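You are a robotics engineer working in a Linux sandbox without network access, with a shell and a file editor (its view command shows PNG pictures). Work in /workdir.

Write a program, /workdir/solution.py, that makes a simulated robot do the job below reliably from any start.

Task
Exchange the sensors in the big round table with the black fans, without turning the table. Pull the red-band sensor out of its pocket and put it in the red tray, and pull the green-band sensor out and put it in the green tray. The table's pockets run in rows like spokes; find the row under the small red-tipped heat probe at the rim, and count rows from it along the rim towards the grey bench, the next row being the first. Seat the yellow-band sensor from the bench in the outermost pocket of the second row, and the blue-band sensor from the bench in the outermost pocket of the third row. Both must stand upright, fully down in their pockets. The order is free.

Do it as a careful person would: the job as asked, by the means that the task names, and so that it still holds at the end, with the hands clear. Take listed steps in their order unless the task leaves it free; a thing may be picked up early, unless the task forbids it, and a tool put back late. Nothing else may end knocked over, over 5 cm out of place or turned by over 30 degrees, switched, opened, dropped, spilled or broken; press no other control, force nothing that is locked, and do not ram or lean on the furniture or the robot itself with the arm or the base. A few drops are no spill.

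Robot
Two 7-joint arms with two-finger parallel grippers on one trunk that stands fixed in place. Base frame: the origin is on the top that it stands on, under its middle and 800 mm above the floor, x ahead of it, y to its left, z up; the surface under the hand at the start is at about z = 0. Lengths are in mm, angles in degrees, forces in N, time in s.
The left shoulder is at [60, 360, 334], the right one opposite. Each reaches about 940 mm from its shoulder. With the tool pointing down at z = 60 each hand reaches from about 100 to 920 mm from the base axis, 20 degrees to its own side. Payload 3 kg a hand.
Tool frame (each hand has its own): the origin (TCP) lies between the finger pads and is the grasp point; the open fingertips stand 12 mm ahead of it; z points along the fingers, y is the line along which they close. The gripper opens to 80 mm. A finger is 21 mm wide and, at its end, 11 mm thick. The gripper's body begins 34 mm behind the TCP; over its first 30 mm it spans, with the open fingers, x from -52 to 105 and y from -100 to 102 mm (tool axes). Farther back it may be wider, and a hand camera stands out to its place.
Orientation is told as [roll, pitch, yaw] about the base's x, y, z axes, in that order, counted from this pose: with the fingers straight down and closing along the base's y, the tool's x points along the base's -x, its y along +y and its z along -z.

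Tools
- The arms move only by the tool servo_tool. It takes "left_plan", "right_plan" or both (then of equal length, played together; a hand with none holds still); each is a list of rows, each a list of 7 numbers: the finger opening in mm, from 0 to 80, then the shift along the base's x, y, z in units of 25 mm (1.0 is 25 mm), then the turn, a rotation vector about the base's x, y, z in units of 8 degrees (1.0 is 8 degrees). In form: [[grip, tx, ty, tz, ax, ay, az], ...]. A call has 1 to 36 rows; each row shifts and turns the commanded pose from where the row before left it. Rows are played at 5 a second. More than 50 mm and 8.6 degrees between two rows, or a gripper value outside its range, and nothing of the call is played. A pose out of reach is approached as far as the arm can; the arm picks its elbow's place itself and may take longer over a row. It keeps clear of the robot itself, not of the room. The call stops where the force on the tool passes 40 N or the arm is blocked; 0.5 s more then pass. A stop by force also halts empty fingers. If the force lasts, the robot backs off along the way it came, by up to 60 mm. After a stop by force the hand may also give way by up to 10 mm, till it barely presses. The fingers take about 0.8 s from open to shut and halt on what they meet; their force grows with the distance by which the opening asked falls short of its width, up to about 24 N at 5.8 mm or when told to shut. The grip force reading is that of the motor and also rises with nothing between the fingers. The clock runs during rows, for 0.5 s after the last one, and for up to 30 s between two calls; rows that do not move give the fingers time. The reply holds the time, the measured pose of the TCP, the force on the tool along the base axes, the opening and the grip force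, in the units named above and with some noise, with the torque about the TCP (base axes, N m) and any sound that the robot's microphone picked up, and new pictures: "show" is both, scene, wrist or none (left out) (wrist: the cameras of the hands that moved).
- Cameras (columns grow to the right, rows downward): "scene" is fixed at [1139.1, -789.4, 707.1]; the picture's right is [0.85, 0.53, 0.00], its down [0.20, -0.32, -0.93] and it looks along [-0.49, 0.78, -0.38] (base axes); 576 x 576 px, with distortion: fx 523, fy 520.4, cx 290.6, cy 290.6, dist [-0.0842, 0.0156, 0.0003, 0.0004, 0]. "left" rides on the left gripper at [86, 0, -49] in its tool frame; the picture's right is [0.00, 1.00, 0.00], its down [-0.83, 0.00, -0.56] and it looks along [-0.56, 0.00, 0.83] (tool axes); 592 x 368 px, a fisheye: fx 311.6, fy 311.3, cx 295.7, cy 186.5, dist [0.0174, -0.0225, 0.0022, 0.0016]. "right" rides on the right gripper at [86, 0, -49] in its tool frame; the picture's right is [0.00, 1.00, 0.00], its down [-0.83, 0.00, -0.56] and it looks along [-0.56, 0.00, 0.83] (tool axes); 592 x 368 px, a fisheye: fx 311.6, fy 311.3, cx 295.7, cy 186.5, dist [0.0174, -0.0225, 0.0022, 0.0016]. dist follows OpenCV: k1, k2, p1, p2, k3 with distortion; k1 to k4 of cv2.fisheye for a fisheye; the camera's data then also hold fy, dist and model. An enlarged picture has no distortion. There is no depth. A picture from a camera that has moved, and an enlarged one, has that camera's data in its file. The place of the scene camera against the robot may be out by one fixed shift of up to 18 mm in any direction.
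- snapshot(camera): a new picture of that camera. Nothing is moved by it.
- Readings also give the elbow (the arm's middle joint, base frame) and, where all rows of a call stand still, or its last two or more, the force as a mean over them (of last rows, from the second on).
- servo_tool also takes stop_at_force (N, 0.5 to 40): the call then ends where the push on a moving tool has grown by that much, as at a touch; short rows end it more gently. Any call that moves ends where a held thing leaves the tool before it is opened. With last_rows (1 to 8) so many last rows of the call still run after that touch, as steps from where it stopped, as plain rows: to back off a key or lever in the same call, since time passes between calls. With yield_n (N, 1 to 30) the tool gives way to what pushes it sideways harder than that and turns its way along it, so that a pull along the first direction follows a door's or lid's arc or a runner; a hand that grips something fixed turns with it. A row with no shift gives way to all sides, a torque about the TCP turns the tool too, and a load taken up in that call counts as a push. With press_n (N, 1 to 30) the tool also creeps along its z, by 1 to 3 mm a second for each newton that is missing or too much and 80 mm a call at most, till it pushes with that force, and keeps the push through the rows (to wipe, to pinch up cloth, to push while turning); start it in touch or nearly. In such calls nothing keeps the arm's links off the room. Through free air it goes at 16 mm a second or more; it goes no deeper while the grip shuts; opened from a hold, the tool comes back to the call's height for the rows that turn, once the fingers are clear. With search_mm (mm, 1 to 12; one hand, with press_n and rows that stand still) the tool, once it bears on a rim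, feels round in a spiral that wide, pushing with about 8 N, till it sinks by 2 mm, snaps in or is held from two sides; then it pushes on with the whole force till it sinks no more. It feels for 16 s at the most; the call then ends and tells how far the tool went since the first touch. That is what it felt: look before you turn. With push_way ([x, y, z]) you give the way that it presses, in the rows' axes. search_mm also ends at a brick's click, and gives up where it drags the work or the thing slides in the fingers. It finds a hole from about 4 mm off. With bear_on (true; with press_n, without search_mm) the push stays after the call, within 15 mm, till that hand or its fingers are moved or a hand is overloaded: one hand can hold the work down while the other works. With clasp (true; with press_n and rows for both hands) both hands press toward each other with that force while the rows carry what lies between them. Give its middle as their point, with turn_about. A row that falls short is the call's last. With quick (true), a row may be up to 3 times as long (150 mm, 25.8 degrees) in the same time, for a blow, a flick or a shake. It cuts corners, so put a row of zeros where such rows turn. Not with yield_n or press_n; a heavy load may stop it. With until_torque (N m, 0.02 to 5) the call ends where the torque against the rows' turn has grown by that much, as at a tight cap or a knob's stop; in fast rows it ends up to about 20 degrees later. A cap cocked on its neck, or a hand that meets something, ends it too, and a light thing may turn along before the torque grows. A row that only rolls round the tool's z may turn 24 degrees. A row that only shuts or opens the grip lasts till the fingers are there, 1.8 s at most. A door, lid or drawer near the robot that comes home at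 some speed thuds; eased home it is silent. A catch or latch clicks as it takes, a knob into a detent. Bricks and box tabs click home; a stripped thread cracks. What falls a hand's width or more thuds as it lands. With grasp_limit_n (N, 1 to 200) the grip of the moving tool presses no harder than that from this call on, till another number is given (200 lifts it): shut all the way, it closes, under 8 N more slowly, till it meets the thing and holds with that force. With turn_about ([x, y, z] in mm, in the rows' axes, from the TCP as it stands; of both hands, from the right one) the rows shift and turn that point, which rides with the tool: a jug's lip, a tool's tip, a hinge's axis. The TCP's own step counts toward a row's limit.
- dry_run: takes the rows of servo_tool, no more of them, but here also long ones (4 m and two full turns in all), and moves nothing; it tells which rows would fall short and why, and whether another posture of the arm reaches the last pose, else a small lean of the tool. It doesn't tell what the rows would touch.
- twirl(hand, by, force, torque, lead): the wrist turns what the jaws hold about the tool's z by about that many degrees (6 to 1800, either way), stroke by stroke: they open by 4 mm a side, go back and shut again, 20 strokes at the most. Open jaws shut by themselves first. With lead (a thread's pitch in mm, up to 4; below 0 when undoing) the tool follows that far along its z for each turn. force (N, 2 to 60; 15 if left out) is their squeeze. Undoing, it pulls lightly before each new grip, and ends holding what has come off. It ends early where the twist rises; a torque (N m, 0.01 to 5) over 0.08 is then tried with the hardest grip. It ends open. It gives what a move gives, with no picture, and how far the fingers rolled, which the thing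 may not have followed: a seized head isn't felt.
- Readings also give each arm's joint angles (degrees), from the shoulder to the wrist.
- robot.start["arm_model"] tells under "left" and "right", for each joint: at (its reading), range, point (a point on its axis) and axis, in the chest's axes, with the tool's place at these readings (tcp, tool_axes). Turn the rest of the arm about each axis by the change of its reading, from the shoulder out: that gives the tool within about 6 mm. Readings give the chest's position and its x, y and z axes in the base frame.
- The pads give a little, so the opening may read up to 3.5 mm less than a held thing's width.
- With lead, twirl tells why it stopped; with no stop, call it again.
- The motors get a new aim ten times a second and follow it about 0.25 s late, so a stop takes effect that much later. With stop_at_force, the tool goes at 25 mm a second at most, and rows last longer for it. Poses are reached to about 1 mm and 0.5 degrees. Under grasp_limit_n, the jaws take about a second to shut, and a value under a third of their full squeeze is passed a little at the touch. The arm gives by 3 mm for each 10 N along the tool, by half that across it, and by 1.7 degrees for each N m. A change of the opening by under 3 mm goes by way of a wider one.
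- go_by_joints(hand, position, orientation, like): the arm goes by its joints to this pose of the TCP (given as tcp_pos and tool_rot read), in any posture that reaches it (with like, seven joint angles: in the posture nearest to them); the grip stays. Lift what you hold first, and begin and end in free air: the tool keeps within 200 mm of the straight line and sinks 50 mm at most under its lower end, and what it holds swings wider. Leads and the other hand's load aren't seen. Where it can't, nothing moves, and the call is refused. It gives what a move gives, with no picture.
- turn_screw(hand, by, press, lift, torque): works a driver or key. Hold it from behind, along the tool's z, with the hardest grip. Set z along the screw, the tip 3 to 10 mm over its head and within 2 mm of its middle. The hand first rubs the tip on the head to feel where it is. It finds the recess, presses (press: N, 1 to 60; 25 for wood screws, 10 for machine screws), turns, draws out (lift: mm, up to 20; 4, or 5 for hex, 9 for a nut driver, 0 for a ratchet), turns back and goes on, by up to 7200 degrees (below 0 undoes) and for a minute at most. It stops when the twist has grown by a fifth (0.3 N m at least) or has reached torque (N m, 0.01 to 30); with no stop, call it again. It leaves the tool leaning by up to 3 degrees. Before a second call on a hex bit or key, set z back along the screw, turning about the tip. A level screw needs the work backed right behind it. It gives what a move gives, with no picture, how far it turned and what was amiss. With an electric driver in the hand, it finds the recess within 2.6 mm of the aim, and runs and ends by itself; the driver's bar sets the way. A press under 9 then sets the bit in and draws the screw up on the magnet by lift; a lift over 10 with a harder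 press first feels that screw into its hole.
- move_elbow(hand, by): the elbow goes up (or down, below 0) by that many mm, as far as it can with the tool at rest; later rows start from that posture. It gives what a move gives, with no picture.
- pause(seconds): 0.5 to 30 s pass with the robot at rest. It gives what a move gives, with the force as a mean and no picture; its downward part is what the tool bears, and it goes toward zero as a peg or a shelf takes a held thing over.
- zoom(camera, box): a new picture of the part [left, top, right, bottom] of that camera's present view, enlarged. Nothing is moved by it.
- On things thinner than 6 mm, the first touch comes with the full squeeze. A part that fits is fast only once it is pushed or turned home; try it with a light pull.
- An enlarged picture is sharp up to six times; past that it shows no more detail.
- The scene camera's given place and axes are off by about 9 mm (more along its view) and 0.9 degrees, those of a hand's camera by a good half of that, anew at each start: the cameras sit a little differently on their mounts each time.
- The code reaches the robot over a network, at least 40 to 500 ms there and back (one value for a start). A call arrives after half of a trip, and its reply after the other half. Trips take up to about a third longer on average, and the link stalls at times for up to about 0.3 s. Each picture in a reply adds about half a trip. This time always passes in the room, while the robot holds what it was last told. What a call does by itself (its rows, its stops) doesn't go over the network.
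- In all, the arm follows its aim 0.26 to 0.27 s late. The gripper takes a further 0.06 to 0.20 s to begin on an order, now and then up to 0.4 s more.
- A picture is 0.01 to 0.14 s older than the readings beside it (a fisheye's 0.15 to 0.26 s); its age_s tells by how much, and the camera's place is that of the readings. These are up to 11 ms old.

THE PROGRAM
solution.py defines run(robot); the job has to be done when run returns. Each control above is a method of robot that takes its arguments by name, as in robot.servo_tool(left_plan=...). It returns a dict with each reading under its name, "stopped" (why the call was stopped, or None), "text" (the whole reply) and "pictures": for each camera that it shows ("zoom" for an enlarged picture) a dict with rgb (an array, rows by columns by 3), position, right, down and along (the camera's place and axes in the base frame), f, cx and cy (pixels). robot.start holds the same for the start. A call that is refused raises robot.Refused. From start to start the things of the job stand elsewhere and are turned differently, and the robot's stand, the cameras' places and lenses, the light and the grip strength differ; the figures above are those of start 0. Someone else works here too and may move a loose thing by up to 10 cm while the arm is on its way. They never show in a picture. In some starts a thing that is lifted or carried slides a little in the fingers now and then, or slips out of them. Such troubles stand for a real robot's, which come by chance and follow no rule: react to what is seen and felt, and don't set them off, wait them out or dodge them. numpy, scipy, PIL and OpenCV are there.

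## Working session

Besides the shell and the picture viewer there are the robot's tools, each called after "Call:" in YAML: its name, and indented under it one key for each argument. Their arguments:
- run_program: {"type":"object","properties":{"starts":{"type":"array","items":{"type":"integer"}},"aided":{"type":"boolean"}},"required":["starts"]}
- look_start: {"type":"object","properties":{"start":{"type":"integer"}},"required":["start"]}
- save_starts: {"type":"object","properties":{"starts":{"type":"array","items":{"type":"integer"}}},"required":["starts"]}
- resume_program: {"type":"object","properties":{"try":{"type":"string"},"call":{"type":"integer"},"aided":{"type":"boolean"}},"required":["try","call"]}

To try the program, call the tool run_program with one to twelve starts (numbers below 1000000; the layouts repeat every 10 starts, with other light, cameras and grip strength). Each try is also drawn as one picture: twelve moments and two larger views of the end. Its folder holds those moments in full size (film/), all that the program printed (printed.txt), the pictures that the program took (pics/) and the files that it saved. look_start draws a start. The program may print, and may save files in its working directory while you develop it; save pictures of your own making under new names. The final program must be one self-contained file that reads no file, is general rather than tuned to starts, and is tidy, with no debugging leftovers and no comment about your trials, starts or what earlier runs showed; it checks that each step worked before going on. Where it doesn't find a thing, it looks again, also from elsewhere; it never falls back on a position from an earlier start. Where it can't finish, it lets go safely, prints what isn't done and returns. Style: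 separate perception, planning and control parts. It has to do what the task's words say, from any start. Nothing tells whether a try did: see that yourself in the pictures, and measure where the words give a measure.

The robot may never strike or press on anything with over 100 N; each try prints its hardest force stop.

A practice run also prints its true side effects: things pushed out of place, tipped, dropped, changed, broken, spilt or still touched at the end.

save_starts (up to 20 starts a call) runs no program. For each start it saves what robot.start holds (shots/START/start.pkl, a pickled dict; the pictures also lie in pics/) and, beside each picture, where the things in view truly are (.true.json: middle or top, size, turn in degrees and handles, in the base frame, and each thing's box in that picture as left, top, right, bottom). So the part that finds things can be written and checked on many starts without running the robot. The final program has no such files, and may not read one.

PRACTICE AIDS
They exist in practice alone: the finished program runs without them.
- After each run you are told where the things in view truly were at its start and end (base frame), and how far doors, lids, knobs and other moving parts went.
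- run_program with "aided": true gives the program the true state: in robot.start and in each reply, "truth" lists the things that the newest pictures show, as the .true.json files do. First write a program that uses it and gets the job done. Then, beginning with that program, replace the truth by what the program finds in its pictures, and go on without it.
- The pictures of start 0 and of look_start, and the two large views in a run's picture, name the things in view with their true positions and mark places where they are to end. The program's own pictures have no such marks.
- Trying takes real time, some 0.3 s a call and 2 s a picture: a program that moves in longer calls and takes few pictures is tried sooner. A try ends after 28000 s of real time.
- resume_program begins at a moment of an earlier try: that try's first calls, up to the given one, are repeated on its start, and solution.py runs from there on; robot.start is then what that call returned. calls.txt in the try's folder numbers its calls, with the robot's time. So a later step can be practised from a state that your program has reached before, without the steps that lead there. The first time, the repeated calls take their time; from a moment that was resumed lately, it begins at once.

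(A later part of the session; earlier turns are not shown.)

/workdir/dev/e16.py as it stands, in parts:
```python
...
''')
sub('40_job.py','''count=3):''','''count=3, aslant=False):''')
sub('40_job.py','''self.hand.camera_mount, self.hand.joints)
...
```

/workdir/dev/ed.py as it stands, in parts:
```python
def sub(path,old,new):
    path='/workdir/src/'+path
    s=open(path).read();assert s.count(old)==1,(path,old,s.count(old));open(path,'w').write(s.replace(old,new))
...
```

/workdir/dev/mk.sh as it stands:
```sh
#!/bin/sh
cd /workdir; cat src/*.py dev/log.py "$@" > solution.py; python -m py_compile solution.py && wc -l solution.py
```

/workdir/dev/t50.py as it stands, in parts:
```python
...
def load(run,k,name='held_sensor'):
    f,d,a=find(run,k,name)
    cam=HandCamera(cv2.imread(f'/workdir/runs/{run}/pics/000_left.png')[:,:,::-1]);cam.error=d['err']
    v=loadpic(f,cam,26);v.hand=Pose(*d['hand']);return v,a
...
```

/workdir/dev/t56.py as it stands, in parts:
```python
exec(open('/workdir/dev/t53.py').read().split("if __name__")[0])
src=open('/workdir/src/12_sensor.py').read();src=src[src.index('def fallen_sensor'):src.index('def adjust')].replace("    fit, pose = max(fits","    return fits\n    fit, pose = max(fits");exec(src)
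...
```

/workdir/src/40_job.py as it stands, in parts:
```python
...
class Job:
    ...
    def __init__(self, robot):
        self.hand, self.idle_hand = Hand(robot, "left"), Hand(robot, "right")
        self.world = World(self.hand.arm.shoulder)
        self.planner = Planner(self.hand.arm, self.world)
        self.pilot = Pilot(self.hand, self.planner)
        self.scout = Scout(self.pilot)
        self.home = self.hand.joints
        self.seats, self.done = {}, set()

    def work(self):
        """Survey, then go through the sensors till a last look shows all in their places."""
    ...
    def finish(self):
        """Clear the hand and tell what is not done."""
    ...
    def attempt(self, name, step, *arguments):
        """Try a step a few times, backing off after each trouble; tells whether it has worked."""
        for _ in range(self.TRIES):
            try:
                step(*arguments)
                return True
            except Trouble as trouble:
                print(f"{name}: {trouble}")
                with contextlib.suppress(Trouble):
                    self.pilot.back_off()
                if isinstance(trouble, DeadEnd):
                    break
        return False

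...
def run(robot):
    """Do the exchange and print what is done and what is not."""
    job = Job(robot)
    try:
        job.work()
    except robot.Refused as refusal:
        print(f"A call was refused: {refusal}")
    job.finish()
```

```bash
cd /workdir && ls shots | head -50 | tr '\n' ' '; OMP_NUM_THREADS=1 python3 - <<'EOF'
import pickle,glob,numpy as np
np.set_printoptions(suppress=True,precision=2,linewidth=200)
for f in sorted(glob.glob('shots/*/start.pkl'),key=lambda f:int(f.split('/')[1])):
    s=pickle.load(open(f,'rb'));p=s['pictures']['scene']
    print(f.split('/')[1],np.round(p['position']),np.round(p['along'],2),'R',np.round(s['right_tcp_pos']),'L',np.round(s['left_tcp_pos']))
EOF
```

```text
0 1 10 1000 1001 1002 1003 1004 1005 1006 1007 1008 1009 1010 1011 1012 1013 1014 1015 1016 1017 1018 1019 1020 1021 1022 1023 1024 1025 1026 1027 1028 1029 1030 1031 1032 1033 1034 1035 1036 1037 1038 1039 11 12 13 14 15 16 17 0 [1139. -789.  707.] [-0.49  0.78 -0.38] R [568.  19. 373.] L [393. 471. 392.]
1 [1335. -787.  586.] [-0.64  0.73 -0.25] R [511.  57. 411.] L [412. 491. 446.]
2 [1278. -337.  385.] [-0.78  0.61 -0.17] R [480. -67. 416.] L [478. 372. 397.]
3 [1412. -546.  762.] [-0.68  0.6  -0.41] R [556.  63. 378.] L [342. 465. 336.]
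4 [ 180. 1026.  458.] [ 0.4  -0.88 -0.26] R [485.  -1. 369.] L [445. 422. 357.]
5 [154. 974. 546.] [ 0.38 -0.85 -0.37] R [541. -12. 364.] L [481. 488. 407.]
6 [272. 964. 386.] [ 0.33 -0.93 -0.19] R [606. -78. 384.] L [541. 416. 359.]
7 [1375. -597.  696.] [-0.63  0.7  -0.35] R [515.  44. 400.] L [353. 493. 442.]
8 [ 773. -529.  503.] [-0.31  0.89 -0.33] R [555.  75. 364.] L [371. 454. 363.]
9 [ 391. 1081.  516.] [ 0.18 -0.93 -0.31] R [611.  53. 354.] L [489. 453. 344.]
10 [1374. -580.  717.] [-0.66  0.64 -0.4 ] R [599. -20. 422.] L [509. 475. 376.]
11 [1313. -230.  593.] [-0.78  0.47 -0.41] R [482.  54. 400.] L [457. 493. 383.]
12 [ 239. 1021.  573.] [ 0.31 -0.89 -0.34] R [556. -66. 362.] L [393. 363. 394.]
13 [1266. -207.  618.] [-0.71  0.56 -0.43] R [485.   4. 339.] L [335. 474. 380.]
14 [-482. 1372.  831.] [ 0.64 -0.68 -0.36] R [557.  12. 404.] L [491. 484. 389.]
15 [1398. -711.  605.] [-0.67  0.68 -0.29] R [538. -20. 387.] L [476. 507. 374.]
16 [1202. -291.  572.] [-0.71  0.57 -0.41] R [485. -15. 432.] L [507. 458. 436.]
17 [1305. -184.  490.] [-0.8   0.52 -0.29] R [482.  58. 406.] L [353. 452. 416.]
18 [ 850. -811.  604.] [-0.34  0.88 -0.33] R [ 465. -472.  384.] L [370. 544. 360.]
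19 [1035. -429.  554.] [-0.53  0.75 -0.39] R [485.  -4. 413.] L [326. 405. 361.]
1000 [1158. -348.  560.] [-0.65  0.67 -0.37] R [587.  75. 351.] L [350. 469. 352.]
1001 [1236. -418.  460.] [-0.73  0.65 -0.23] R [482.  51. 434.] L [478. 480. 341.]
1002 [1124. -419.  589.] [-0.6   0.68 -0.42] R [561.  16. 355.] L [430. 434. 403.]
1003 [1314. -141.  589.] [-0.78  0.5  -0.38] R [478.  86. 389.] L [311. 448. 445.]
1004 [137. 970. 564.] [ 0.44 -0.82 -0.37] R [541.  20. 384.] L [424. 403. 400.]
1005 [ 317. -674.  531.] [ 0.18  0.91 -0.38] R [484. -37. 439.] L [422. 351. 426.]
1006 [ 900. -558.  535.] [-0.37  0.85 -0.38] R [479. -76. 446.] L [445. 336. 399.]
1007 [ 578. -685.  494.] [-0.09  0.95 -0.29] R [566.   5. 348.] L [367. 454. 373.]
1008 [1462. -769.  713.] [-0.72  0.61 -0.33] R [ 465. -471.  389.] L [381. 489. 421.]
1009 [150. 939. 571.] [ 0.41 -0.82 -0.39] R [540. -29. 420.] L [415. 418. 416.]
1010 [1185. -272.  627.] [-0.66  0.61 -0.44] R [561. -22. 438.] L [402. 390. 414.]
1011 [ 300. 1162.  638.] [ 0.24 -0.89 -0.39] R [629. -37. 385.] L [456. 521. 360.]
1012 [ 886. -913.  732.] [-0.29  0.87 -0.41] R [485.   9. 435.] L [403. 388. 394.]
1013 [  988. -1183.   629.] [-0.31  0.92 -0.25] R [ 467. -464.  366.] L [411. 497. 446.]
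1014 [ 619. -550.  527.] [-0.1   0.92 -0.37] R [569.  14. 373.] L [463. 442. 375.]
1015 [265. 977. 556.] [ 0.29 -0.87 -0.4 ] R [657. -22. 350.] L [414. 415. 404.]
1016 [ 921. -908.  616.] [-0.29  0.9  -0.34] R [482. -59. 428.] L [454. 362. 441.]
1017 [1496. -445.  701.] [-0.73  0.59 -0.35] R [558.  44. 377.] L [441. 516. 446.]
1018 [ 849. -842.  647.] [-0.29  0.89 -0.35] R [483.  47. 443.] L [464. 486. 353.]
1019 [1270. -208.  490.] [-0.76  0.57 -0.32] R [641.  12. 355.] L [416. 407. 397.]
1020 [1252. -713.  689.] [-0.57  0.73 -0.37] R [485. -12. 367.] L [481. 449. 410.]
1021 [1626. -388.  646.] [-0.83  0.45 -0.33] R [555.  48. 390.] L [472. 478. 370.]
1022 [ 233. 1387.  661.] [ 0.23 -0.92 -0.32] R [557. -52. 342.] L [444. 348. 387.]
1023 [1274. -189.  622.] [-0.72  0.54 -0.44] R [483.  46. 440.] L [398. 487. 351.]
1024 [1522. -912.  794.] [-0.59  0.72 -0.37] R [482.  52. 393.] L [364. 460. 368.]
1025 [ 278. -690.  437.] [ 0.22  0.93 -0.28] R [617.  16. 366.] L [502. 387. 411.]
1026 [1057. -476.  459.] [-0.55  0.78 -0.29] R [485.  -7. 388.] L [484. 482. 405.]
1027 [1393. -566.  715.] [-0.64  0.67 -0.36] R [556.  64. 337.] L [419. 538. 441.]
1028 [ 156. 1049.  545.] [ 0.43 -0.84 -0.34] R [570.  12. 388.] L [432. 541. 446.]
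1029 [122. 996. 451.] [ 0.53 -0.81 -0.26] R [605. -35. 417.] L [437. 526. 403.]
1030 [1296. -192.  465.] [-0.81  0.53 -0.26] R [598. -24. 444.] L [452. 456. 418.]
1031 [1316. -768.  675.] [-0.62  0.71 -0.33] R [567. -23. 376.] L [496. 454. 354.]
1032 [1137. -428.  548.] [-0.62  0.69 -0.37] R [611.  21. 367.] L [500. 389. 394.]
1033 [1309. -191.  534.] [-0.77  0.55 -0.33] R [478.  85. 392.] L [367. 421. 336.]
1034 [1008. -454.  442.] [-0.48  0.83 -0.27] R [558.   7. 361.] L [374. 466. 388.]
1035 [1372. -673.  740.] [-0.65  0.64 -0.41] R [627. -10. 346.] L [497. 444. 344.]
1036 [250. 828. 438.] [ 0.39 -0.87 -0.29] R [ 444. -530.  403.] L [433. 358. 414.]
1037 [ 280. 1038.  637.] [ 0.29 -0.79 -0.54] R [ 467. -464.  379.] L [441. 514. 446.]
1038 [ 354. 1168.  469.] [ 0.23 -0.94 -0.26] R [589.  63. 360.] L [387. 557. 443.]
1039 [ 150. 1011.  493.] [ 0.4  -0.87 -0.3 ] R [572.  15. 431.] L [404. 494. 446.]
```

```bash
cd /workdir && ls runs/026_start86 runs/026_start86/pics | head -30; for d in runs/0*_start*/; do f=$(ls $d/pics/*scene*.json 2>/dev/null | head -1); [ -n "$f" ] && python3 -c "
import json,sys,numpy as np
j=json.load(open('$f'));p=np.array(j['position']);d=np.hypot(p[0]-400,p[1]+420)
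if d<420: print('$d',p.round(),round(d))"; done
```

```text
runs/026_start86:
calls.txt
err.npy
fallen_sensor_175.pkl
fallen_sensor_180.pkl
fallen_sensor_183.pkl
fallen_sensor_211.pkl
fallen_sensor_218.pkl
fallen_sensor_221.pkl
film
film.png
fix.pkl
held_sensor_126.pkl
held_sensor_131.pkl
held_sensor_189.pkl
held_sensor_227.pkl
held_sensor_233.pkl
held_sensor_236.pkl
held_sensor_240.pkl
log.txt
pics
printed.txt
solution.py

runs/026_start86/pics:
000_left.json
000_left.png
000_right.json
000_right.png
000_scene.json
runs/015_start61/ [ 450. -777.  510.] 361
runs/016_start61/ [ 450. -777.  510.] 361
runs/019_start61/ [ 450. -777.  510.] 361
runs/019_start73/ [ 311. -702.  498.] 296
runs/020_start75/ [ 169. -634.  469.] 315
runs/026_start80/ [ 640. -652.  588.] 333
runs/026_start86/ [ 355. -596.  448.] 182
```

Call:
look_start:
  start: 86

```text
t: 0.0
left_tcp_pos: [472.9, 477.2, 351.3]
left_tool_rot: [0.0, 0.0, 0.0]
left_force: [0.1, -0.5, 0.4]
left_moment: [0.0, 0.02, 0.0]
left_gripper_width: 79.9
left_grip_force: 0.0
left_joint angles: [-17.0, -21.4, 1.1, 138.3, 0.4, 63.1, -16.2]
left_elbow: [23.2, 346.9, 661.1]
right_tcp_pos: [559.1, -22.7, 445.1]
right_tool_rot: [0.0, 0.0, 0.0]
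right_force: [-0.5, 0.6, -0.3]
right_moment: [0.0, -0.02, 0.01]
right_gripper_width: 80.2
right_grip_force: 0.0
right_joint angles: [29.5, 7.3, 4.9, 92.7, -0.6, 80.1, 34.5]
right_elbow: [160.9, -295.1, 639.3]
chest position: [-0.1, -0.1, 334.1]
chest axes: [[1.0, 0.0, 0.0], [0.0, 1.0, 0.0], [0.0, 0.0, 1.0]]
pictures: runs/027_start86/pics/000_scene.png, runs/027_start86/pics/000_right.png, runs/027_start86/pics/000_left.png
```

View /workdir/runs/027_start86/pics/000_scene.png

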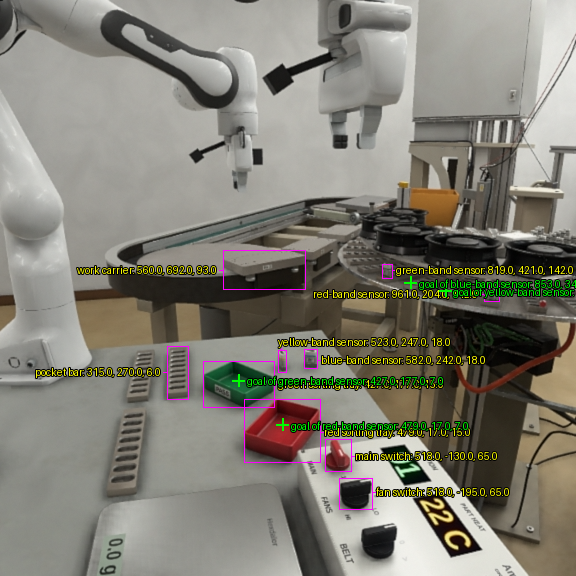

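View /workdir/runs/026_start81/film.png

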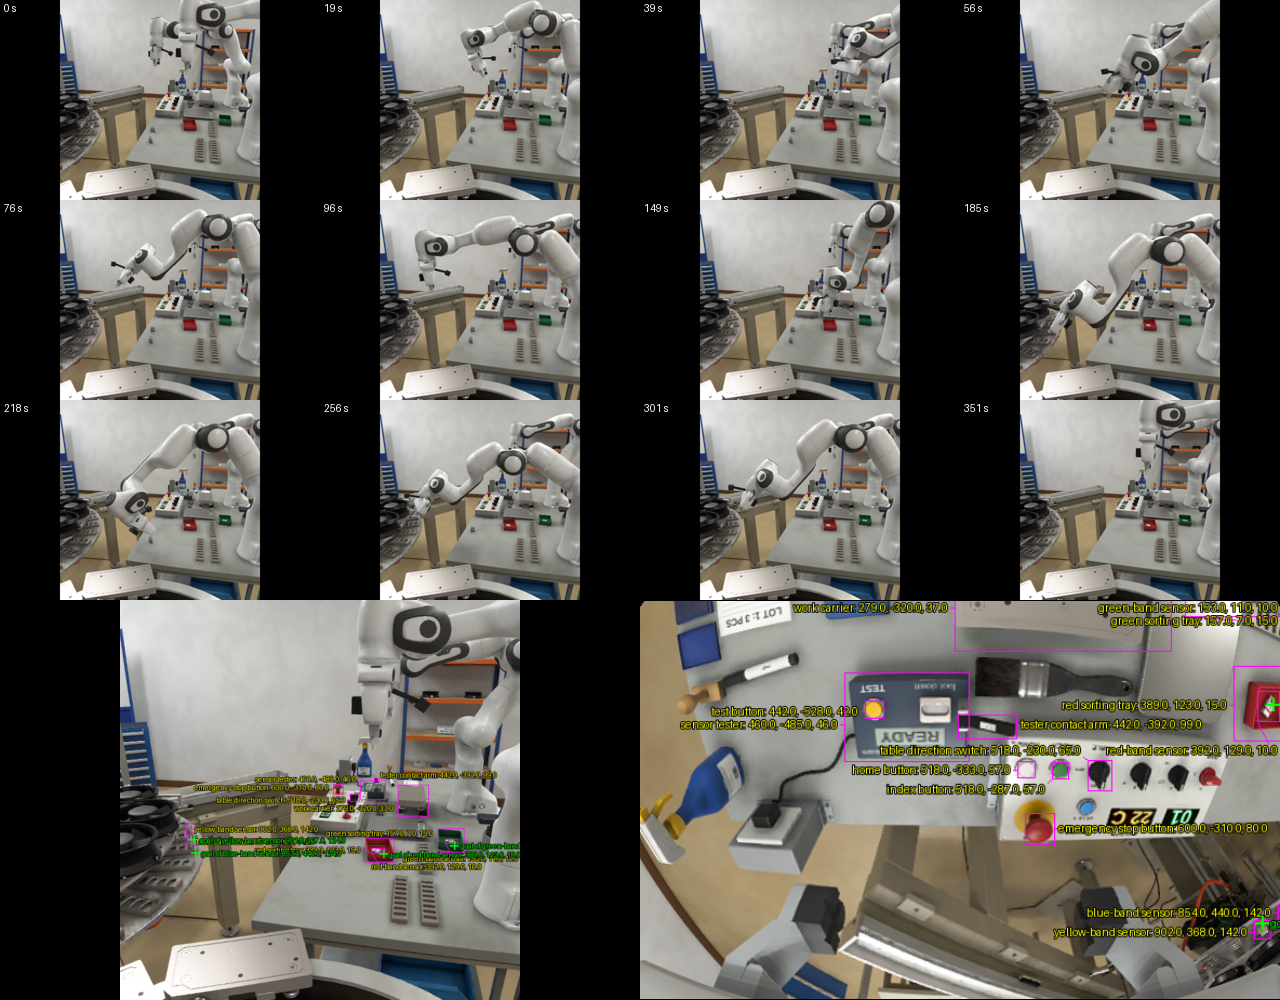

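```bash
cd /workdir && cat > /tmp/e.py <<'EOF'
import sys; sys.path.insert(0,'/workdir/dev')
from ed import *
sub('40_job.py','''        self.seats, self.done = {}, set()
''','''        self.seats, self.done = {}, set()
        self.troubles = (Trouble, robot.Refused, ValueError)    # the last comes from a fit without usable data
''')
sub('40_job.py','''            except Trouble as trouble:
                print(f"{name}: {trouble}")
                with contextlib.suppress(Trouble):
''','''            except self.troubles as trouble:
                print(f"{name}: {trouble}")
                with contextlib.suppress(*self.troubles):
''')
sub('40_job.py','''    try:
        job.work()
    except robot.Refused as refusal:
        print(f"A call was refused: {refusal}")
    job.finish()''','''    job.work()
    job.finish()''')
EOF
python3 /tmp/e.py && python3 dev/lint.py && sh dev/mk.sh
```

```text
unused run
unused numpy
no doc: []
1907
1962 solution.py
```

Call:
run_program:
  starts: [90,91,92,93,94,95,96,97,98,99,100,101]

```text
start 90: the program ran to its end; ended at 326 s after 174 calls; force stops 0; side effects: none; picture: runs/028_start90/film.png
truly, at the start (base frame, mm): red-band sensor middle [961.0, 304.0, 142.0], turned -41.0 degrees; red sorting tray middle [551.0, 79.0, 16.0], turned 38.0 degrees; green-band sensor middle [820.0, 521.0, 142.0], turned -70.0 degrees; green sorting tray middle [131.0, 170.0, 15.0], turned -67.0 degrees; yellow-band sensor middle [359.0, 236.0, 18.0], turned -78.0 degrees; fifth outer pocket top [901.0, 367.0, 124.0], turned -142.0 degrees; blue-band sensor middle [396.0, 187.0, 18.0], turned 65.0 degrees; fourth outer pocket top [853.0, 440.0, 124.0], turned -152.0 degrees; main switch middle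 [518.0, -30.0, 65.0], turned to 90.0 degrees (shut 0.0, open 90.0); fan switch middle [518.0, -95.0, 65.0], turned to 0.0 degrees (shut 0.0, open 120.0); belt switch middle [518.0, -163.0, 65.0], turned to 0.0 degrees (shut -50.0, open 50.0); table direction switch middle [518.0, -230.0, 65.0], turned to 0.0 degrees (shut 0.0, open 90.0); reset button middle [579.0, -235.0, 57.0], slid to -0.0 (shut 0.0, open 4.0); pocket bar middle [315.0, 370.0, 6.0], turned -90.0 degrees; bench scale middle [335.0, -85.0, 9.0], turned -90.0 degrees
truly, at the end (base frame, mm): red-band sensor middle [551.0, 77.0, 11.0], turned 16.0 degrees; red sorting tray middle [551.0, 79.0, 16.0], turned 38.0 degrees; green-band sensor middle [132.0, 170.0, 22.0], turned 84.0 degrees; green sorting tray middle [131.0, 170.0, 15.0], turned -67.0 degrees; yellow-band sensor middle [900.0, 367.0, 142.0], turned 128.0 degrees; fifth outer pocket top [901.0, 367.0, 124.0], turned -142.0 degrees; blue-band sensor middle [852.0, 440.0, 142.0], turned -62.0 degrees; fourth outer pocket top [853.0, 440.0, 124.0], turned -152.0 degrees; tester contact arm middle [442.0, -392.0, 99.0], turned to 150.0 degrees (shut 0.0, open 150.0); home button middle [518.0, -333.0, 57.0], slid to -0.0 (shut 0.0, open 4.0); test button middle [442.0, -528.0, 42.0], slid to -0.0 (shut 0.0, open 4.0); work carrier middle [279.0, -320.0, 37.0], turned -90.0 degrees; sensor tester middle [460.0, -485.0, 46.0], turned -90.0 degrees; index button middle [518.0, -287.0, 57.0], slid to -0.0 (shut 0.0, open 4.0); emergency stop button middle [600.0, -310.0, 80.0], slid to 0.0 (shut 0.0, open 8.0); table direction switch middle [518.0, -230.0, 65.0], turned to 0.0 degrees (shut 0.0, open 90.0)
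truly, parts that move: main switch turns from 0 (shut) to 90 (open) degrees: 90 at the start, 90 to 90 on the way, 90 at the end; fan switch turns from 0 (shut) to 120 (open) degrees: 0 at the start, 0 to 0 on the way, 0 at the end; belt switch turns from -50 (shut) to 50 (open) degrees: 0 at the start, 0 to 0 on the way, 0 at the end; table direction switch turns from 0 (shut) to 90 (open) degrees: 0 at the start, 0 to 0 on the way, 0 at the end; reset button slides from 0 (shut) to 4 (open) mm: -0 at the start, -0 to -0 on the way, -0 at the end; tester contact arm turns from 0 (shut) to 150 (open) degrees: 150 at the start, 150 to 150 on the way, 150 at the end; home button slides from 0 (shut) to 4 (open) mm: -0 at the start, -0 to -0 on the way, -0 at the end; test button slides from 0 (shut) to 4 (open) mm: -0 at the start, -0 to -0 on the way, -0 at the end
Done: red-band sensor in its tray.
Done: green-band sensor in its tray.
Done: yellow-band sensor seated in row 2.
Done: blue-band sensor seated in row 3.

start 91: the program ran to its end; ended at 348 s after 185 calls; force stops 0; side effects: none; picture: runs/028_start91/film.png
truly, at the start (base frame, mm): red-band sensor middle [961.0, 304.0, 142.0], turned -41.0 degrees; red sorting tray middle [389.0, 123.0, 15.0], turned 100.0 degrees; green-band sensor middle [819.0, 521.0, 142.0], turned -70.0 degrees; green sorting tray middle [157.0, 7.0, 15.0], turned 87.0 degrees; yellow-band sensor middle [583.0, 355.0, 18.0], turned -32.0 degrees; fifth outer pocket top [901.0, 367.0, 124.0], turned -142.0 degrees; blue-band sensor middle [605.0, 230.0, 18.0], turned 18.0 degrees; fourth outer pocket top [853.0, 440.0, 124.0], turned -152.0 degrees; main switch middle [518.0, -30.0, 65.0],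 turned to 90.0 degrees (shut 0.0, open 90.0); fan switch middle [518.0, -95.0, 65.0], turned to 0.0 degrees (shut 0.0, open 120.0); belt switch middle [518.0, -163.0, 65.0], turned to 0.0 degrees (shut -50.0, open 50.0); reset button middle [579.0, -235.0, 57.0], slid to -0.0 (shut 0.0, open 4.0); table direction switch middle [518.0, -230.0, 65.0], turned to 0.0 degrees (shut 0.0, open 90.0); pocket bar middle [315.0, 370.0, 6.0], turned -90.0 degrees; emergency stop button middle [600.0, -310.0, 80.0], slid to 0.0 (shut 0.0, open 8.0); work carrier middle [560.0, 792.0, 93.0], turned -155.0 degrees
truly, at the end (base frame, mm): red-band sensor middle [393.0, 123.0, 10.0], turned -109.0 degrees; red sorting tray middle [388.0, 123.0, 15.0], turned 100.0 degrees; green-band sensor middle [150.0, 10.0, 10.0], turned -108.0 degrees; green sorting tray middle [157.0, 7.0, 15.0], turned 87.0 degrees; yellow-band sensor middle [901.0, 367.0, 142.0], turned 128.0 degrees; fifth outer pocket top [901.0, 367.0, 124.0], turned -142.0 degrees; blue-band sensor middle [852.0, 441.0, 142.0], turned -62.0 degrees; fourth outer pocket top [853.0, 440.0, 124.0], turned -152.0 degrees; tester contact arm middle [442.0, -392.0, 99.0], turned to 150.0 degrees (shut 0.0, open 150.0); home button middle [518.0, -333.0, 57.0], slid to -0.0 (shut 0.0, open 4.0); test button middle [442.0, -528.0, 42.0], slid to -0.0 (shut 0.0, open 4.0); work carrier middle [279.0, -320.0, 37.0], turned -90.0 degrees; index button middle [518.0, -287.0, 57.0], slid to -0.0 (shut 0.0, open 4.0); sensor tester middle [460.0, -485.0, 46.0], turned -90.0 degrees; emergency stop button middle [600.0, -310.0, 80.0], slid to 0.0 (shut 0.0, open 8.0); table direction switch middle [518.0, -230.0, 65.0], turned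 to 0.0 degrees (shut 0.0, open 90.0)
truly, parts that move: main switch turns from 0 (shut) to 90 (open) degrees: 90 at the start, 90 to 90 on the way, 90 at the end; fan switch turns from 0 (shut) to 120 (open) degrees: 0 at the start, 0 to 0 on the way, 0 at the end; belt switch turns from -50 (shut) to 50 (open) degrees: 0 at the start, 0 to 0 on the way, 0 at the end; reset button slides from 0 (shut) to 4 (open) mm: -0 at the start, -0 to -0 on the way, -0 at the end; table direction switch turns from 0 (shut) to 90 (open) degrees: 0 at the start, 0 to 0 on the way, 0 at the end; emergency stop button slides from 0 (shut) to 8 (open) mm: 0 at the start, 0 to 0 on the way, 0 at the end; tester contact arm turns from 0 (shut) to 150 (open) degrees: 150 at the start, 150 to 150 on the way, 150 at the end; home button slides from 0 (shut) to 4 (open) mm: -0 at the start, -0 to -0 on the way, -0 at the end
Done: red-band sensor in its tray.
Done: green-band sensor in its tray.
Done: yellow-band sensor seated in row 2.
Done: blue-band sensor seated in row 3.

start 92: the program ran to its end; ended at 421 s after 206 calls; force stops 0; side effects: none; picture: runs/028_start92/film.png
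truly, at the start (base frame, mm): red-band sensor middle [961.0, 254.0, 142.0], turned -41.0 degrees; red sorting tray middle [567.0, 112.0, 15.0], turned 132.0 degrees; green-band sensor middle [819.0, 471.0, 142.0], turned -70.0 degrees; green sorting tray middle [345.0, 35.0, 15.0], turned -90.0 degrees; yellow-band sensor middle [412.0, 76.0, 18.0], turned 150.0 degrees; fifth outer pocket top [901.0, 317.0, 124.0], turned -142.0 degrees; blue-band sensor middle [398.0, 170.0, 18.0], turned -105.0 degrees; fourth outer pocket top [853.0, 390.0, 124.0], turned -152.0 degrees; main switch middle [518.0, -80.0, 65.0], turned to 90.0 degrees (shut 0.0, open 90.0); fan switch middle [518.0, -145.0, 65.0], turned to 0.0 degrees (shut 0.0, open 120.0); belt switch middle [518.0, -213.0, 65.0], turned to 0.0 degrees (shut -50.0, open 50.0); reset button middle [579.0, -285.0, 57.0], slid to -0.0 (shut 0.0, open 4.0); table direction switch middle [518.0, -280.0, 65.0], turned to 0.0 degrees (shut 0.0, open 90.0); emergency stop button middle [600.0, -360.0, 80.0], slid to 0.0 (shut 0.0, open 8.0); index button middle [518.0, -337.0, 57.0], slid to -0.0 (shut 0.0, open 4.0)
truly, at the end (base frame, mm): red-band sensor middle [567.0, 101.0, 10.0], turned 106.0 degrees; red sorting tray middle [567.0, 112.0, 15.0], turned 132.0 degrees; green-band sensor middle [350.0, 33.0, 10.0], turned 61.0 degrees; green sorting tray middle [345.0, 35.0, 15.0], turned -90.0 degrees; yellow-band sensor middle [900.0, 318.0, 142.0], turned -51.0 degrees; fifth outer pocket top [901.0, 317.0, 124.0], turned -142.0 degrees; blue-band sensor middle [852.0, 391.0, 142.0], turned 118.0 degrees; fourth outer pocket top [853.0, 390.0, 124.0], turned -152.0 degrees; tester contact arm middle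 [442.0, -442.0, 99.0], turned to 150.0 degrees (shut 0.0, open 150.0); home button middle [518.0, -383.0, 57.0], slid to -0.0 (shut 0.0, open 4.0); index button middle [518.0, -337.0, 57.0], slid to -0.0 (shut 0.0, open 4.0); work carrier middle [279.0, -370.0, 37.0], turned -90.0 degrees; table direction switch middle [518.0, -280.0, 65.0], turned to 0.0 degrees (shut 0.0, open 90.0); emergency stop button middle [600.0, -360.0, 80.0], slid to 0.0 (shut 0.0, open 8.0); test button middle [442.0, -578.0, 42.0], slid to -0.0 (shut 0.0, open 4.0); dusting brush middle [410.0, -342.0, 8.0], turned -90.0 degrees
truly, parts that move: main switch turns from 0 (shut) to 90 (open) degrees: 90 at the start, 90 to 90 on the way, 90 at the end; fan switch turns from 0 (shut) to 120 (open) degrees: 0 at the start, 0 to 0 on the way, 0 at the end; belt switch turns from -50 (shut) to 50 (open) degrees: 0 at the start, 0 to 0 on the way, 0 at the end; reset button slides from 0 (shut) to 4 (open) mm: -0 at the start, -0 to -0 on the way, -0 at the end; table direction switch turns from 0 (shut) to 90 (open) degrees: 0 at the start, 0 to 0 on the way, 0 at the end; emergency stop button slides from 0 (shut) to 8 (open) mm: 0 at the start, 0 to 0 on the way, 0 at the end; index button slides from 0 (shut) to 4 (open) mm: -0 at the start, -0 to -0 on the way, -0 at the end; tester contact arm turns from 0 (shut) to 150 (open) degrees: 150 at the start, 150 to 150 on the way, 150 at the end
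yellow-band sensor: it has to be taken hold of in another way
Done: red-band sensor in its tray.
Done: green-band sensor in its tray.
Done: yellow-band sensor seated in row 2.
Done: blue-band sensor seated in row 3.

start 93: the program ran to its end; ended at 372 s after 190 calls; force stops 0; side effects: none; picture: runs/028_start93/film.png
truly, at the start (base frame, mm): red-band sensor middle [961.0, 354.0, 142.0], turned -41.0 degrees; red sorting tray middle [443.0, 214.0, 15.0], turned -166.0 degrees; green-band sensor middle [820.0, 571.0, 142.0], turned -70.0 degrees; green sorting tray middle [120.0, 127.0, 15.0], turned -159.0 degrees; yellow-band sensor middle [367.0, 550.0, 18.0], turned 54.0 degrees; fifth outer pocket top [901.0, 417.0, 124.0], turned -142.0 degrees; blue-band sensor middle [536.0, 491.0, 18.0], turned 95.0 degrees; fourth outer pocket top [853.0, 490.0, 124.0], turned -152.0 degrees; main switch middle [518.0, 20.0, 65.0], turned to 90.0 degrees (shut 0.0, open 90.0); fan switch middle [518.0, -45.0, 65.0], turned to 0.0 degrees (shut 0.0, open 120.0); belt switch middle [518.0, -113.0, 65.0], turned to 0.0 degrees (shut -50.0, open 50.0); table direction switch middle [518.0, -180.0, 65.0], turned to 0.0 degrees (shut 0.0, open 90.0); reset button middle [579.0, -185.0, 57.0], slid to -0.0 (shut 0.0, open 4.0); bench scale middle [335.0, -35.0, 9.0], turned -90.0 degrees; index button middle [518.0, -237.0, 57.0], slid to -0.0 (shut 0.0, open 4.0); emergency stop button middle [600.0, -260.0, 80.0], slid to 0.0 (shut 0.0, open 8.0)
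truly, at the end (base frame, mm): red-band sensor middle [442.0, 214.0, 10.0], turned 168.0 degrees; red sorting tray middle [443.0, 214.0, 15.0], turned -166.0 degrees; green-band sensor middle [125.0, 122.0, 22.0], turned 37.0 degrees; green sorting tray middle [120.0, 127.0, 15.0], turned -159.0 degrees; yellow-band sensor middle [900.0, 418.0, 142.0], turned -51.0 degrees; fifth outer pocket top [901.0, 417.0, 124.0], turned -142.0 degrees; blue-band sensor middle [854.0, 490.0, 142.0], turned -62.0 degrees; fourth outer pocket top [853.0, 490.0, 124.0], turned -152.0 degrees; tester contact arm middle [442.0, -342.0, 99.0], turned to 150.0 degrees (shut 0.0, open 150.0); test button middle [442.0, -478.0, 42.0], slid to -0.0 (shut 0.0, open 4.0); sensor tester middle [460.0, -435.0, 46.0], turned -90.0 degrees; home button middle [518.0, -283.0, 57.0], slid to -0.0 (shut 0.0, open 4.0); work carrier middle [279.0, -270.0, 37.0], turned -90.0 degrees; index button middle [518.0, -237.0, 57.0], slid to -0.0 (shut 0.0, open 4.0); emergency stop button middle [600.0, -260.0, 80.0], slid to 0.0 (shut 0.0, open 8.0); folded cleaning cloth middle [290.0, -500.0, 8.0], turned -90.0 degrees
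truly, parts that move: main switch turns from 0 (shut) to 90 (open) degrees: 90 at the start, 90 to 90 on the way, 90 at the end; fan switch turns from 0 (shut) to 120 (open) degrees: 0 at the start, 0 to 0 on the way, 0 at the end; belt switch turns from -50 (shut) to 50 (open) degrees: 0 at the start, 0 to 0 on the way, 0 at the end; table direction switch turns from 0 (shut) to 90 (open) degrees: 0 at the start, 0 to 0 on the way, 0 at the end; reset button slides from 0 (shut) to 4 (open) mm: -0 at the start, -0 to -0 on the way, -0 at the end; index button slides from 0 (shut) to 4 (open) mm: -0 at the start, -0 to -0 on the way, -0 at the end; emergency stop button slides from 0 (shut) to 8 (open) mm: 0 at the start, 0 to 0 on the way, 0 at the end; tester contact arm turns from 0 (shut) to 150 (open) degrees: 150 at the start, 150 to 150 on the way, 150 at the end
Done: red-band sensor in its tray.
Done: green-band sensor in its tray.
Done: yellow-band sensor seated in row 2.
Done: blue-band sensor seated in row 3.

start 94: the program ran to its end; ended at 373 s after 182 calls; force stops 0; side effects: none; picture: runs/028_start94/film.png
truly, at the start (base frame, mm): red-band sensor middle [961.0, 304.0, 142.0], turned -41.0 degrees; red sorting tray middle [524.0, 119.0, 15.0], turned 47.0 degrees; green-band sensor middle [820.0, 521.0, 142.0], turned -70.0 degrees; green sorting tray middle [375.0, 199.0, 15.0], turned 8.0 degrees; yellow-band sensor middle [628.0, 206.0, 18.0], turned -5.0 degrees; fifth outer pocket top [901.0, 367.0, 124.0], turned -142.0 degrees; blue-band sensor middle [415.0, 297.0, 18.0], turned 133.0 degrees; fourth outer pocket top [853.0, 440.0, 124.0], turned -152.0 degrees; main switch middle [518.0, -30.0,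 65.0], turned to 90.0 degrees (shut 0.0, open 90.0); fan switch middle [518.0, -95.0, 65.0], turned to 0.0 degrees (shut 0.0, open 120.0); belt switch middle [518.0, -163.0, 65.0], turned to 0.0 degrees (shut -50.0, open 50.0); table direction switch middle [518.0, -230.0, 65.0], turned to 0.0 degrees (shut 0.0, open 90.0); bench scale middle [335.0, -85.0, 9.0], turned -90.0 degrees; pocket bar middle [315.0, 370.0, 6.0], turned -90.0 degrees; reset button middle [579.0, -235.0, 57.0], slid to -0.0 (shut 0.0, open 4.0); pocket bar middle [245.0, 370.0, 6.0], turned -90.0 degrees
truly, at the end (base frame, mm): red-band sensor middle [527.0, 121.0, 10.0], turned 22.0 degrees; red sorting tray middle [524.0, 119.0, 15.0], turned 47.0 degrees; green-band sensor middle [379.0, 197.0, 10.0], turned 41.0 degrees; green sorting tray middle [375.0, 199.0, 15.0], turned 8.0 degrees; yellow-band sensor middle [902.0, 367.0, 142.0], turned 129.0 degrees; fifth outer pocket top [901.0, 367.0, 124.0], turned -142.0 degrees; blue-band sensor middle [852.0, 441.0, 142.0], turned -62.0 degrees; fourth outer pocket top [853.0, 440.0, 124.0], turned -152.0 degrees; tester contact arm middle [442.0, -392.0, 99.0], turned to 150.0 degrees (shut 0.0, open 150.0); home button middle [518.0, -333.0, 57.0], slid to -0.0 (shut 0.0, open 4.0); test button middle [442.0, -528.0, 42.0], slid to -0.0 (shut 0.0, open 4.0); work carrier middle [279.0, -320.0, 37.0], turned -90.0 degrees; index button middle [518.0, -287.0, 57.0], slid to -0.0 (shut 0.0, open 4.0); sensor tester middle [460.0, -485.0, 46.0], turned -90.0 degrees; emergency stop button middle [600.0, -310.0, 80.0], slid to 0.0 (shut 0.0, open 8.0); table direction switch middle [518.0, -230.0, 65.0], turned to 0.0 degrees (shut 0.0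, open 90.0)
truly, parts that move: main switch turns from 0 (shut) to 90 (open) degrees: 90 at the start, 90 to 90 on the way, 90 at the end; fan switch turns from 0 (shut) to 120 (open) degrees: 0 at the start, 0 to 0 on the way, 0 at the end; belt switch turns from -50 (shut) to 50 (open) degrees: 0 at the start, 0 to 0 on the way, 0 at the end; table direction switch turns from 0 (shut) to 90 (open) degrees: 0 at the start, 0 to 0 on the way, 0 at the end; reset button slides from 0 (shut) to 4 (open) mm: -0 at the start, -0 to -0 on the way, -0 at the end; tester contact arm turns from 0 (shut) to 150 (open) degrees: 150 at the start, 150 to 150 on the way, 150 at the end; home button slides from 0 (shut) to 4 (open) mm: -0 at the start, -0 to -0 on the way, -0 at the end; test button slides from 0 (shut) to 4 (open) mm: -0 at the start, -0 to -0 on the way, -0 at the end
Done: red-band sensor in its tray.
Done: green-band sensor in its tray.
Done: yellow-band sensor seated in row 2.
Done: blue-band sensor seated in row 3.

start 95: the program ran to its end; ended at 382 s after 192 calls; force stops 0; side effects: none; picture: runs/028_start95/film.png
truly, at the start (base frame, mm): red-band sensor middle [961.0, 204.0, 142.0], turned -41.0 degrees; red sorting tray middle [481.0, 125.0, 15.0], turned 82.0 degrees; green-band sensor middle [819.0, 421.0, 142.0], turned -70.0 degrees; green sorting tray middle [379.0, -21.0, 15.0], turned 151.0 degrees; yellow-band sensor middle [418.0, 370.0, 18.0], turned -160.0 degrees; fifth outer pocket top [901.0, 267.0, 124.0], turned -142.0 degrees; blue-band sensor middle [443.0, 232.0, 18.0], turned 26.0 degrees; fourth outer pocket top [853.0, 340.0, 124.0], turned -152.0 degrees; main switch middle [518.0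, -130.0, 65.0], turned to 90.0 degrees (shut 0.0, open 90.0); fan switch middle [518.0, -195.0, 65.0], turned to 0.0 degrees (shut 0.0, open 120.0); belt switch middle [518.0, -263.0, 65.0], turned to 0.0 degrees (shut -50.0, open 50.0); work carrier middle [560.0, 691.0, 93.0], turned -155.0 degrees; table direction switch middle [518.0, -330.0, 65.0], turned to 0.0 degrees (shut 0.0, open 90.0); reset button middle [579.0, -335.0, 57.0], slid to -0.0 (shut 0.0, open 4.0); bench scale middle [335.0, -185.0, 9.0], turned -90.0 degrees; pocket bar middle [315.0, 270.0, 6.0], turned -90.0 degrees
truly, at the end (base frame, mm): red-band sensor middle [490.0, 125.0, 10.0], turned 66.0 degrees; red sorting tray middle [481.0, 125.0, 15.0], turned 82.0 degrees; green-band sensor middle [384.0, -18.0, 10.0], turned 120.0 degrees; green sorting tray middle [379.0, -21.0, 15.0], turned 151.0 degrees; yellow-band sensor middle [900.0, 267.0, 142.0], turned 129.0 degrees; fifth outer pocket top [901.0, 267.0, 124.0], turned -142.0 degrees; blue-band sensor middle [853.0, 341.0, 142.0], turned -62.0 degrees; fourth outer pocket top [853.0, 340.0, 124.0], turned -152.0 degrees; tester contact arm middle [442.0, -492.0, 99.0], turned to 150.0 degrees (shut 0.0, open 150.0); home button middle [518.0, -433.0, 57.0], slid to -0.0 (shut 0.0, open 4.0); index button middle [518.0, -387.0, 57.0], slid to -0.0 (shut 0.0, open 4.0); table direction switch middle [518.0, -330.0, 65.0], turned to 0.0 degrees (shut 0.0, open 90.0); work carrier middle [279.0, -420.0, 37.0], turned -90.0 degrees; emergency stop button middle [600.0, -410.0, 80.0], slid to 0.0 (shut 0.0, open 8.0); belt switch middle [518.0, -263.0, 65.0], turned to 0.0 degrees (shut -50.0, open 50.0); dusting brush middle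 [410.0, -392.0, 8.0], turned -90.0 degrees
truly, parts that move: main switch turns from 0 (shut) to 90 (open) degrees: 90 at the start, 90 to 90 on the way, 90 at the end; fan switch turns from 0 (shut) to 120 (open) degrees: 0 at the start, 0 to 0 on the way, 0 at the end; belt switch turns from -50 (shut) to 50 (open) degrees: 0 at the start, 0 to 0 on the way, 0 at the end; table direction switch turns from 0 (shut) to 90 (open) degrees: 0 at the start, 0 to 0 on the way, 0 at the end; reset button slides from 0 (shut) to 4 (open) mm: -0 at the start, -0 to -0 on the way, -0 at the end; tester contact arm turns from 0 (shut) to 150 (open) degrees: 150 at the start, 150 to 150 on the way, 150 at the end; home button slides from 0 (shut) to 4 (open) mm: -0 at the start, -0 to -0 on the way, -0 at the end; index button slides from 0 (shut) to 4 (open) mm: -0 at the start, -0 to -0 on the way, -0 at the end
Done: red-band sensor in its tray.
Done: green-band sensor in its tray.
Done: yellow-band sensor seated in row 2.
Done: blue-band sensor seated in row 3.

start 96: the program ran to its end; ended at 354 s after 183 calls; force stops 0; side effects: none; picture: runs/028_start96/film.png
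truly, at the start (base frame, mm): red-band sensor middle [961.0, 204.0, 142.0], turned -41.0 degrees; red sorting tray middle [479.0, 17.0, 15.0], turned -128.0 degrees; green-band sensor middle [819.0, 421.0, 142.0], turned -70.0 degrees; green sorting tray middle [427.0, 177.0, 15.0], turned -52.0 degrees; yellow-band sensor middle [523.0, 247.0, 18.0], turned 100.0 degrees; fifth outer pocket top [901.0, 267.0, 124.0], turned -142.0 degrees; blue-band sensor middle [582.0, 242.0, 18.0], turned -21.0 degrees; fourth outer pocket top [853.0, 340.0, 124.0], turned -152.0 degrees; main switch middle [518.0, -130.0, 65.0], turned to 90.0 degrees (shut 0.0, open 90.0); fan switch middle [518.0, -195.0, 65.0], turned to 0.0 degrees (shut 0.0, open 120.0); work carrier middle [560.0, 692.0, 93.0], turned -155.0 degrees; belt switch middle [518.0, -263.0, 65.0], turned to 0.0 degrees (shut -50.0, open 50.0); table direction switch middle [518.0, -330.0, 65.0], turned to 0.0 degrees (shut 0.0, open 90.0); reset button middle [579.0, -335.0, 57.0], slid to -0.0 (shut 0.0, open 4.0)
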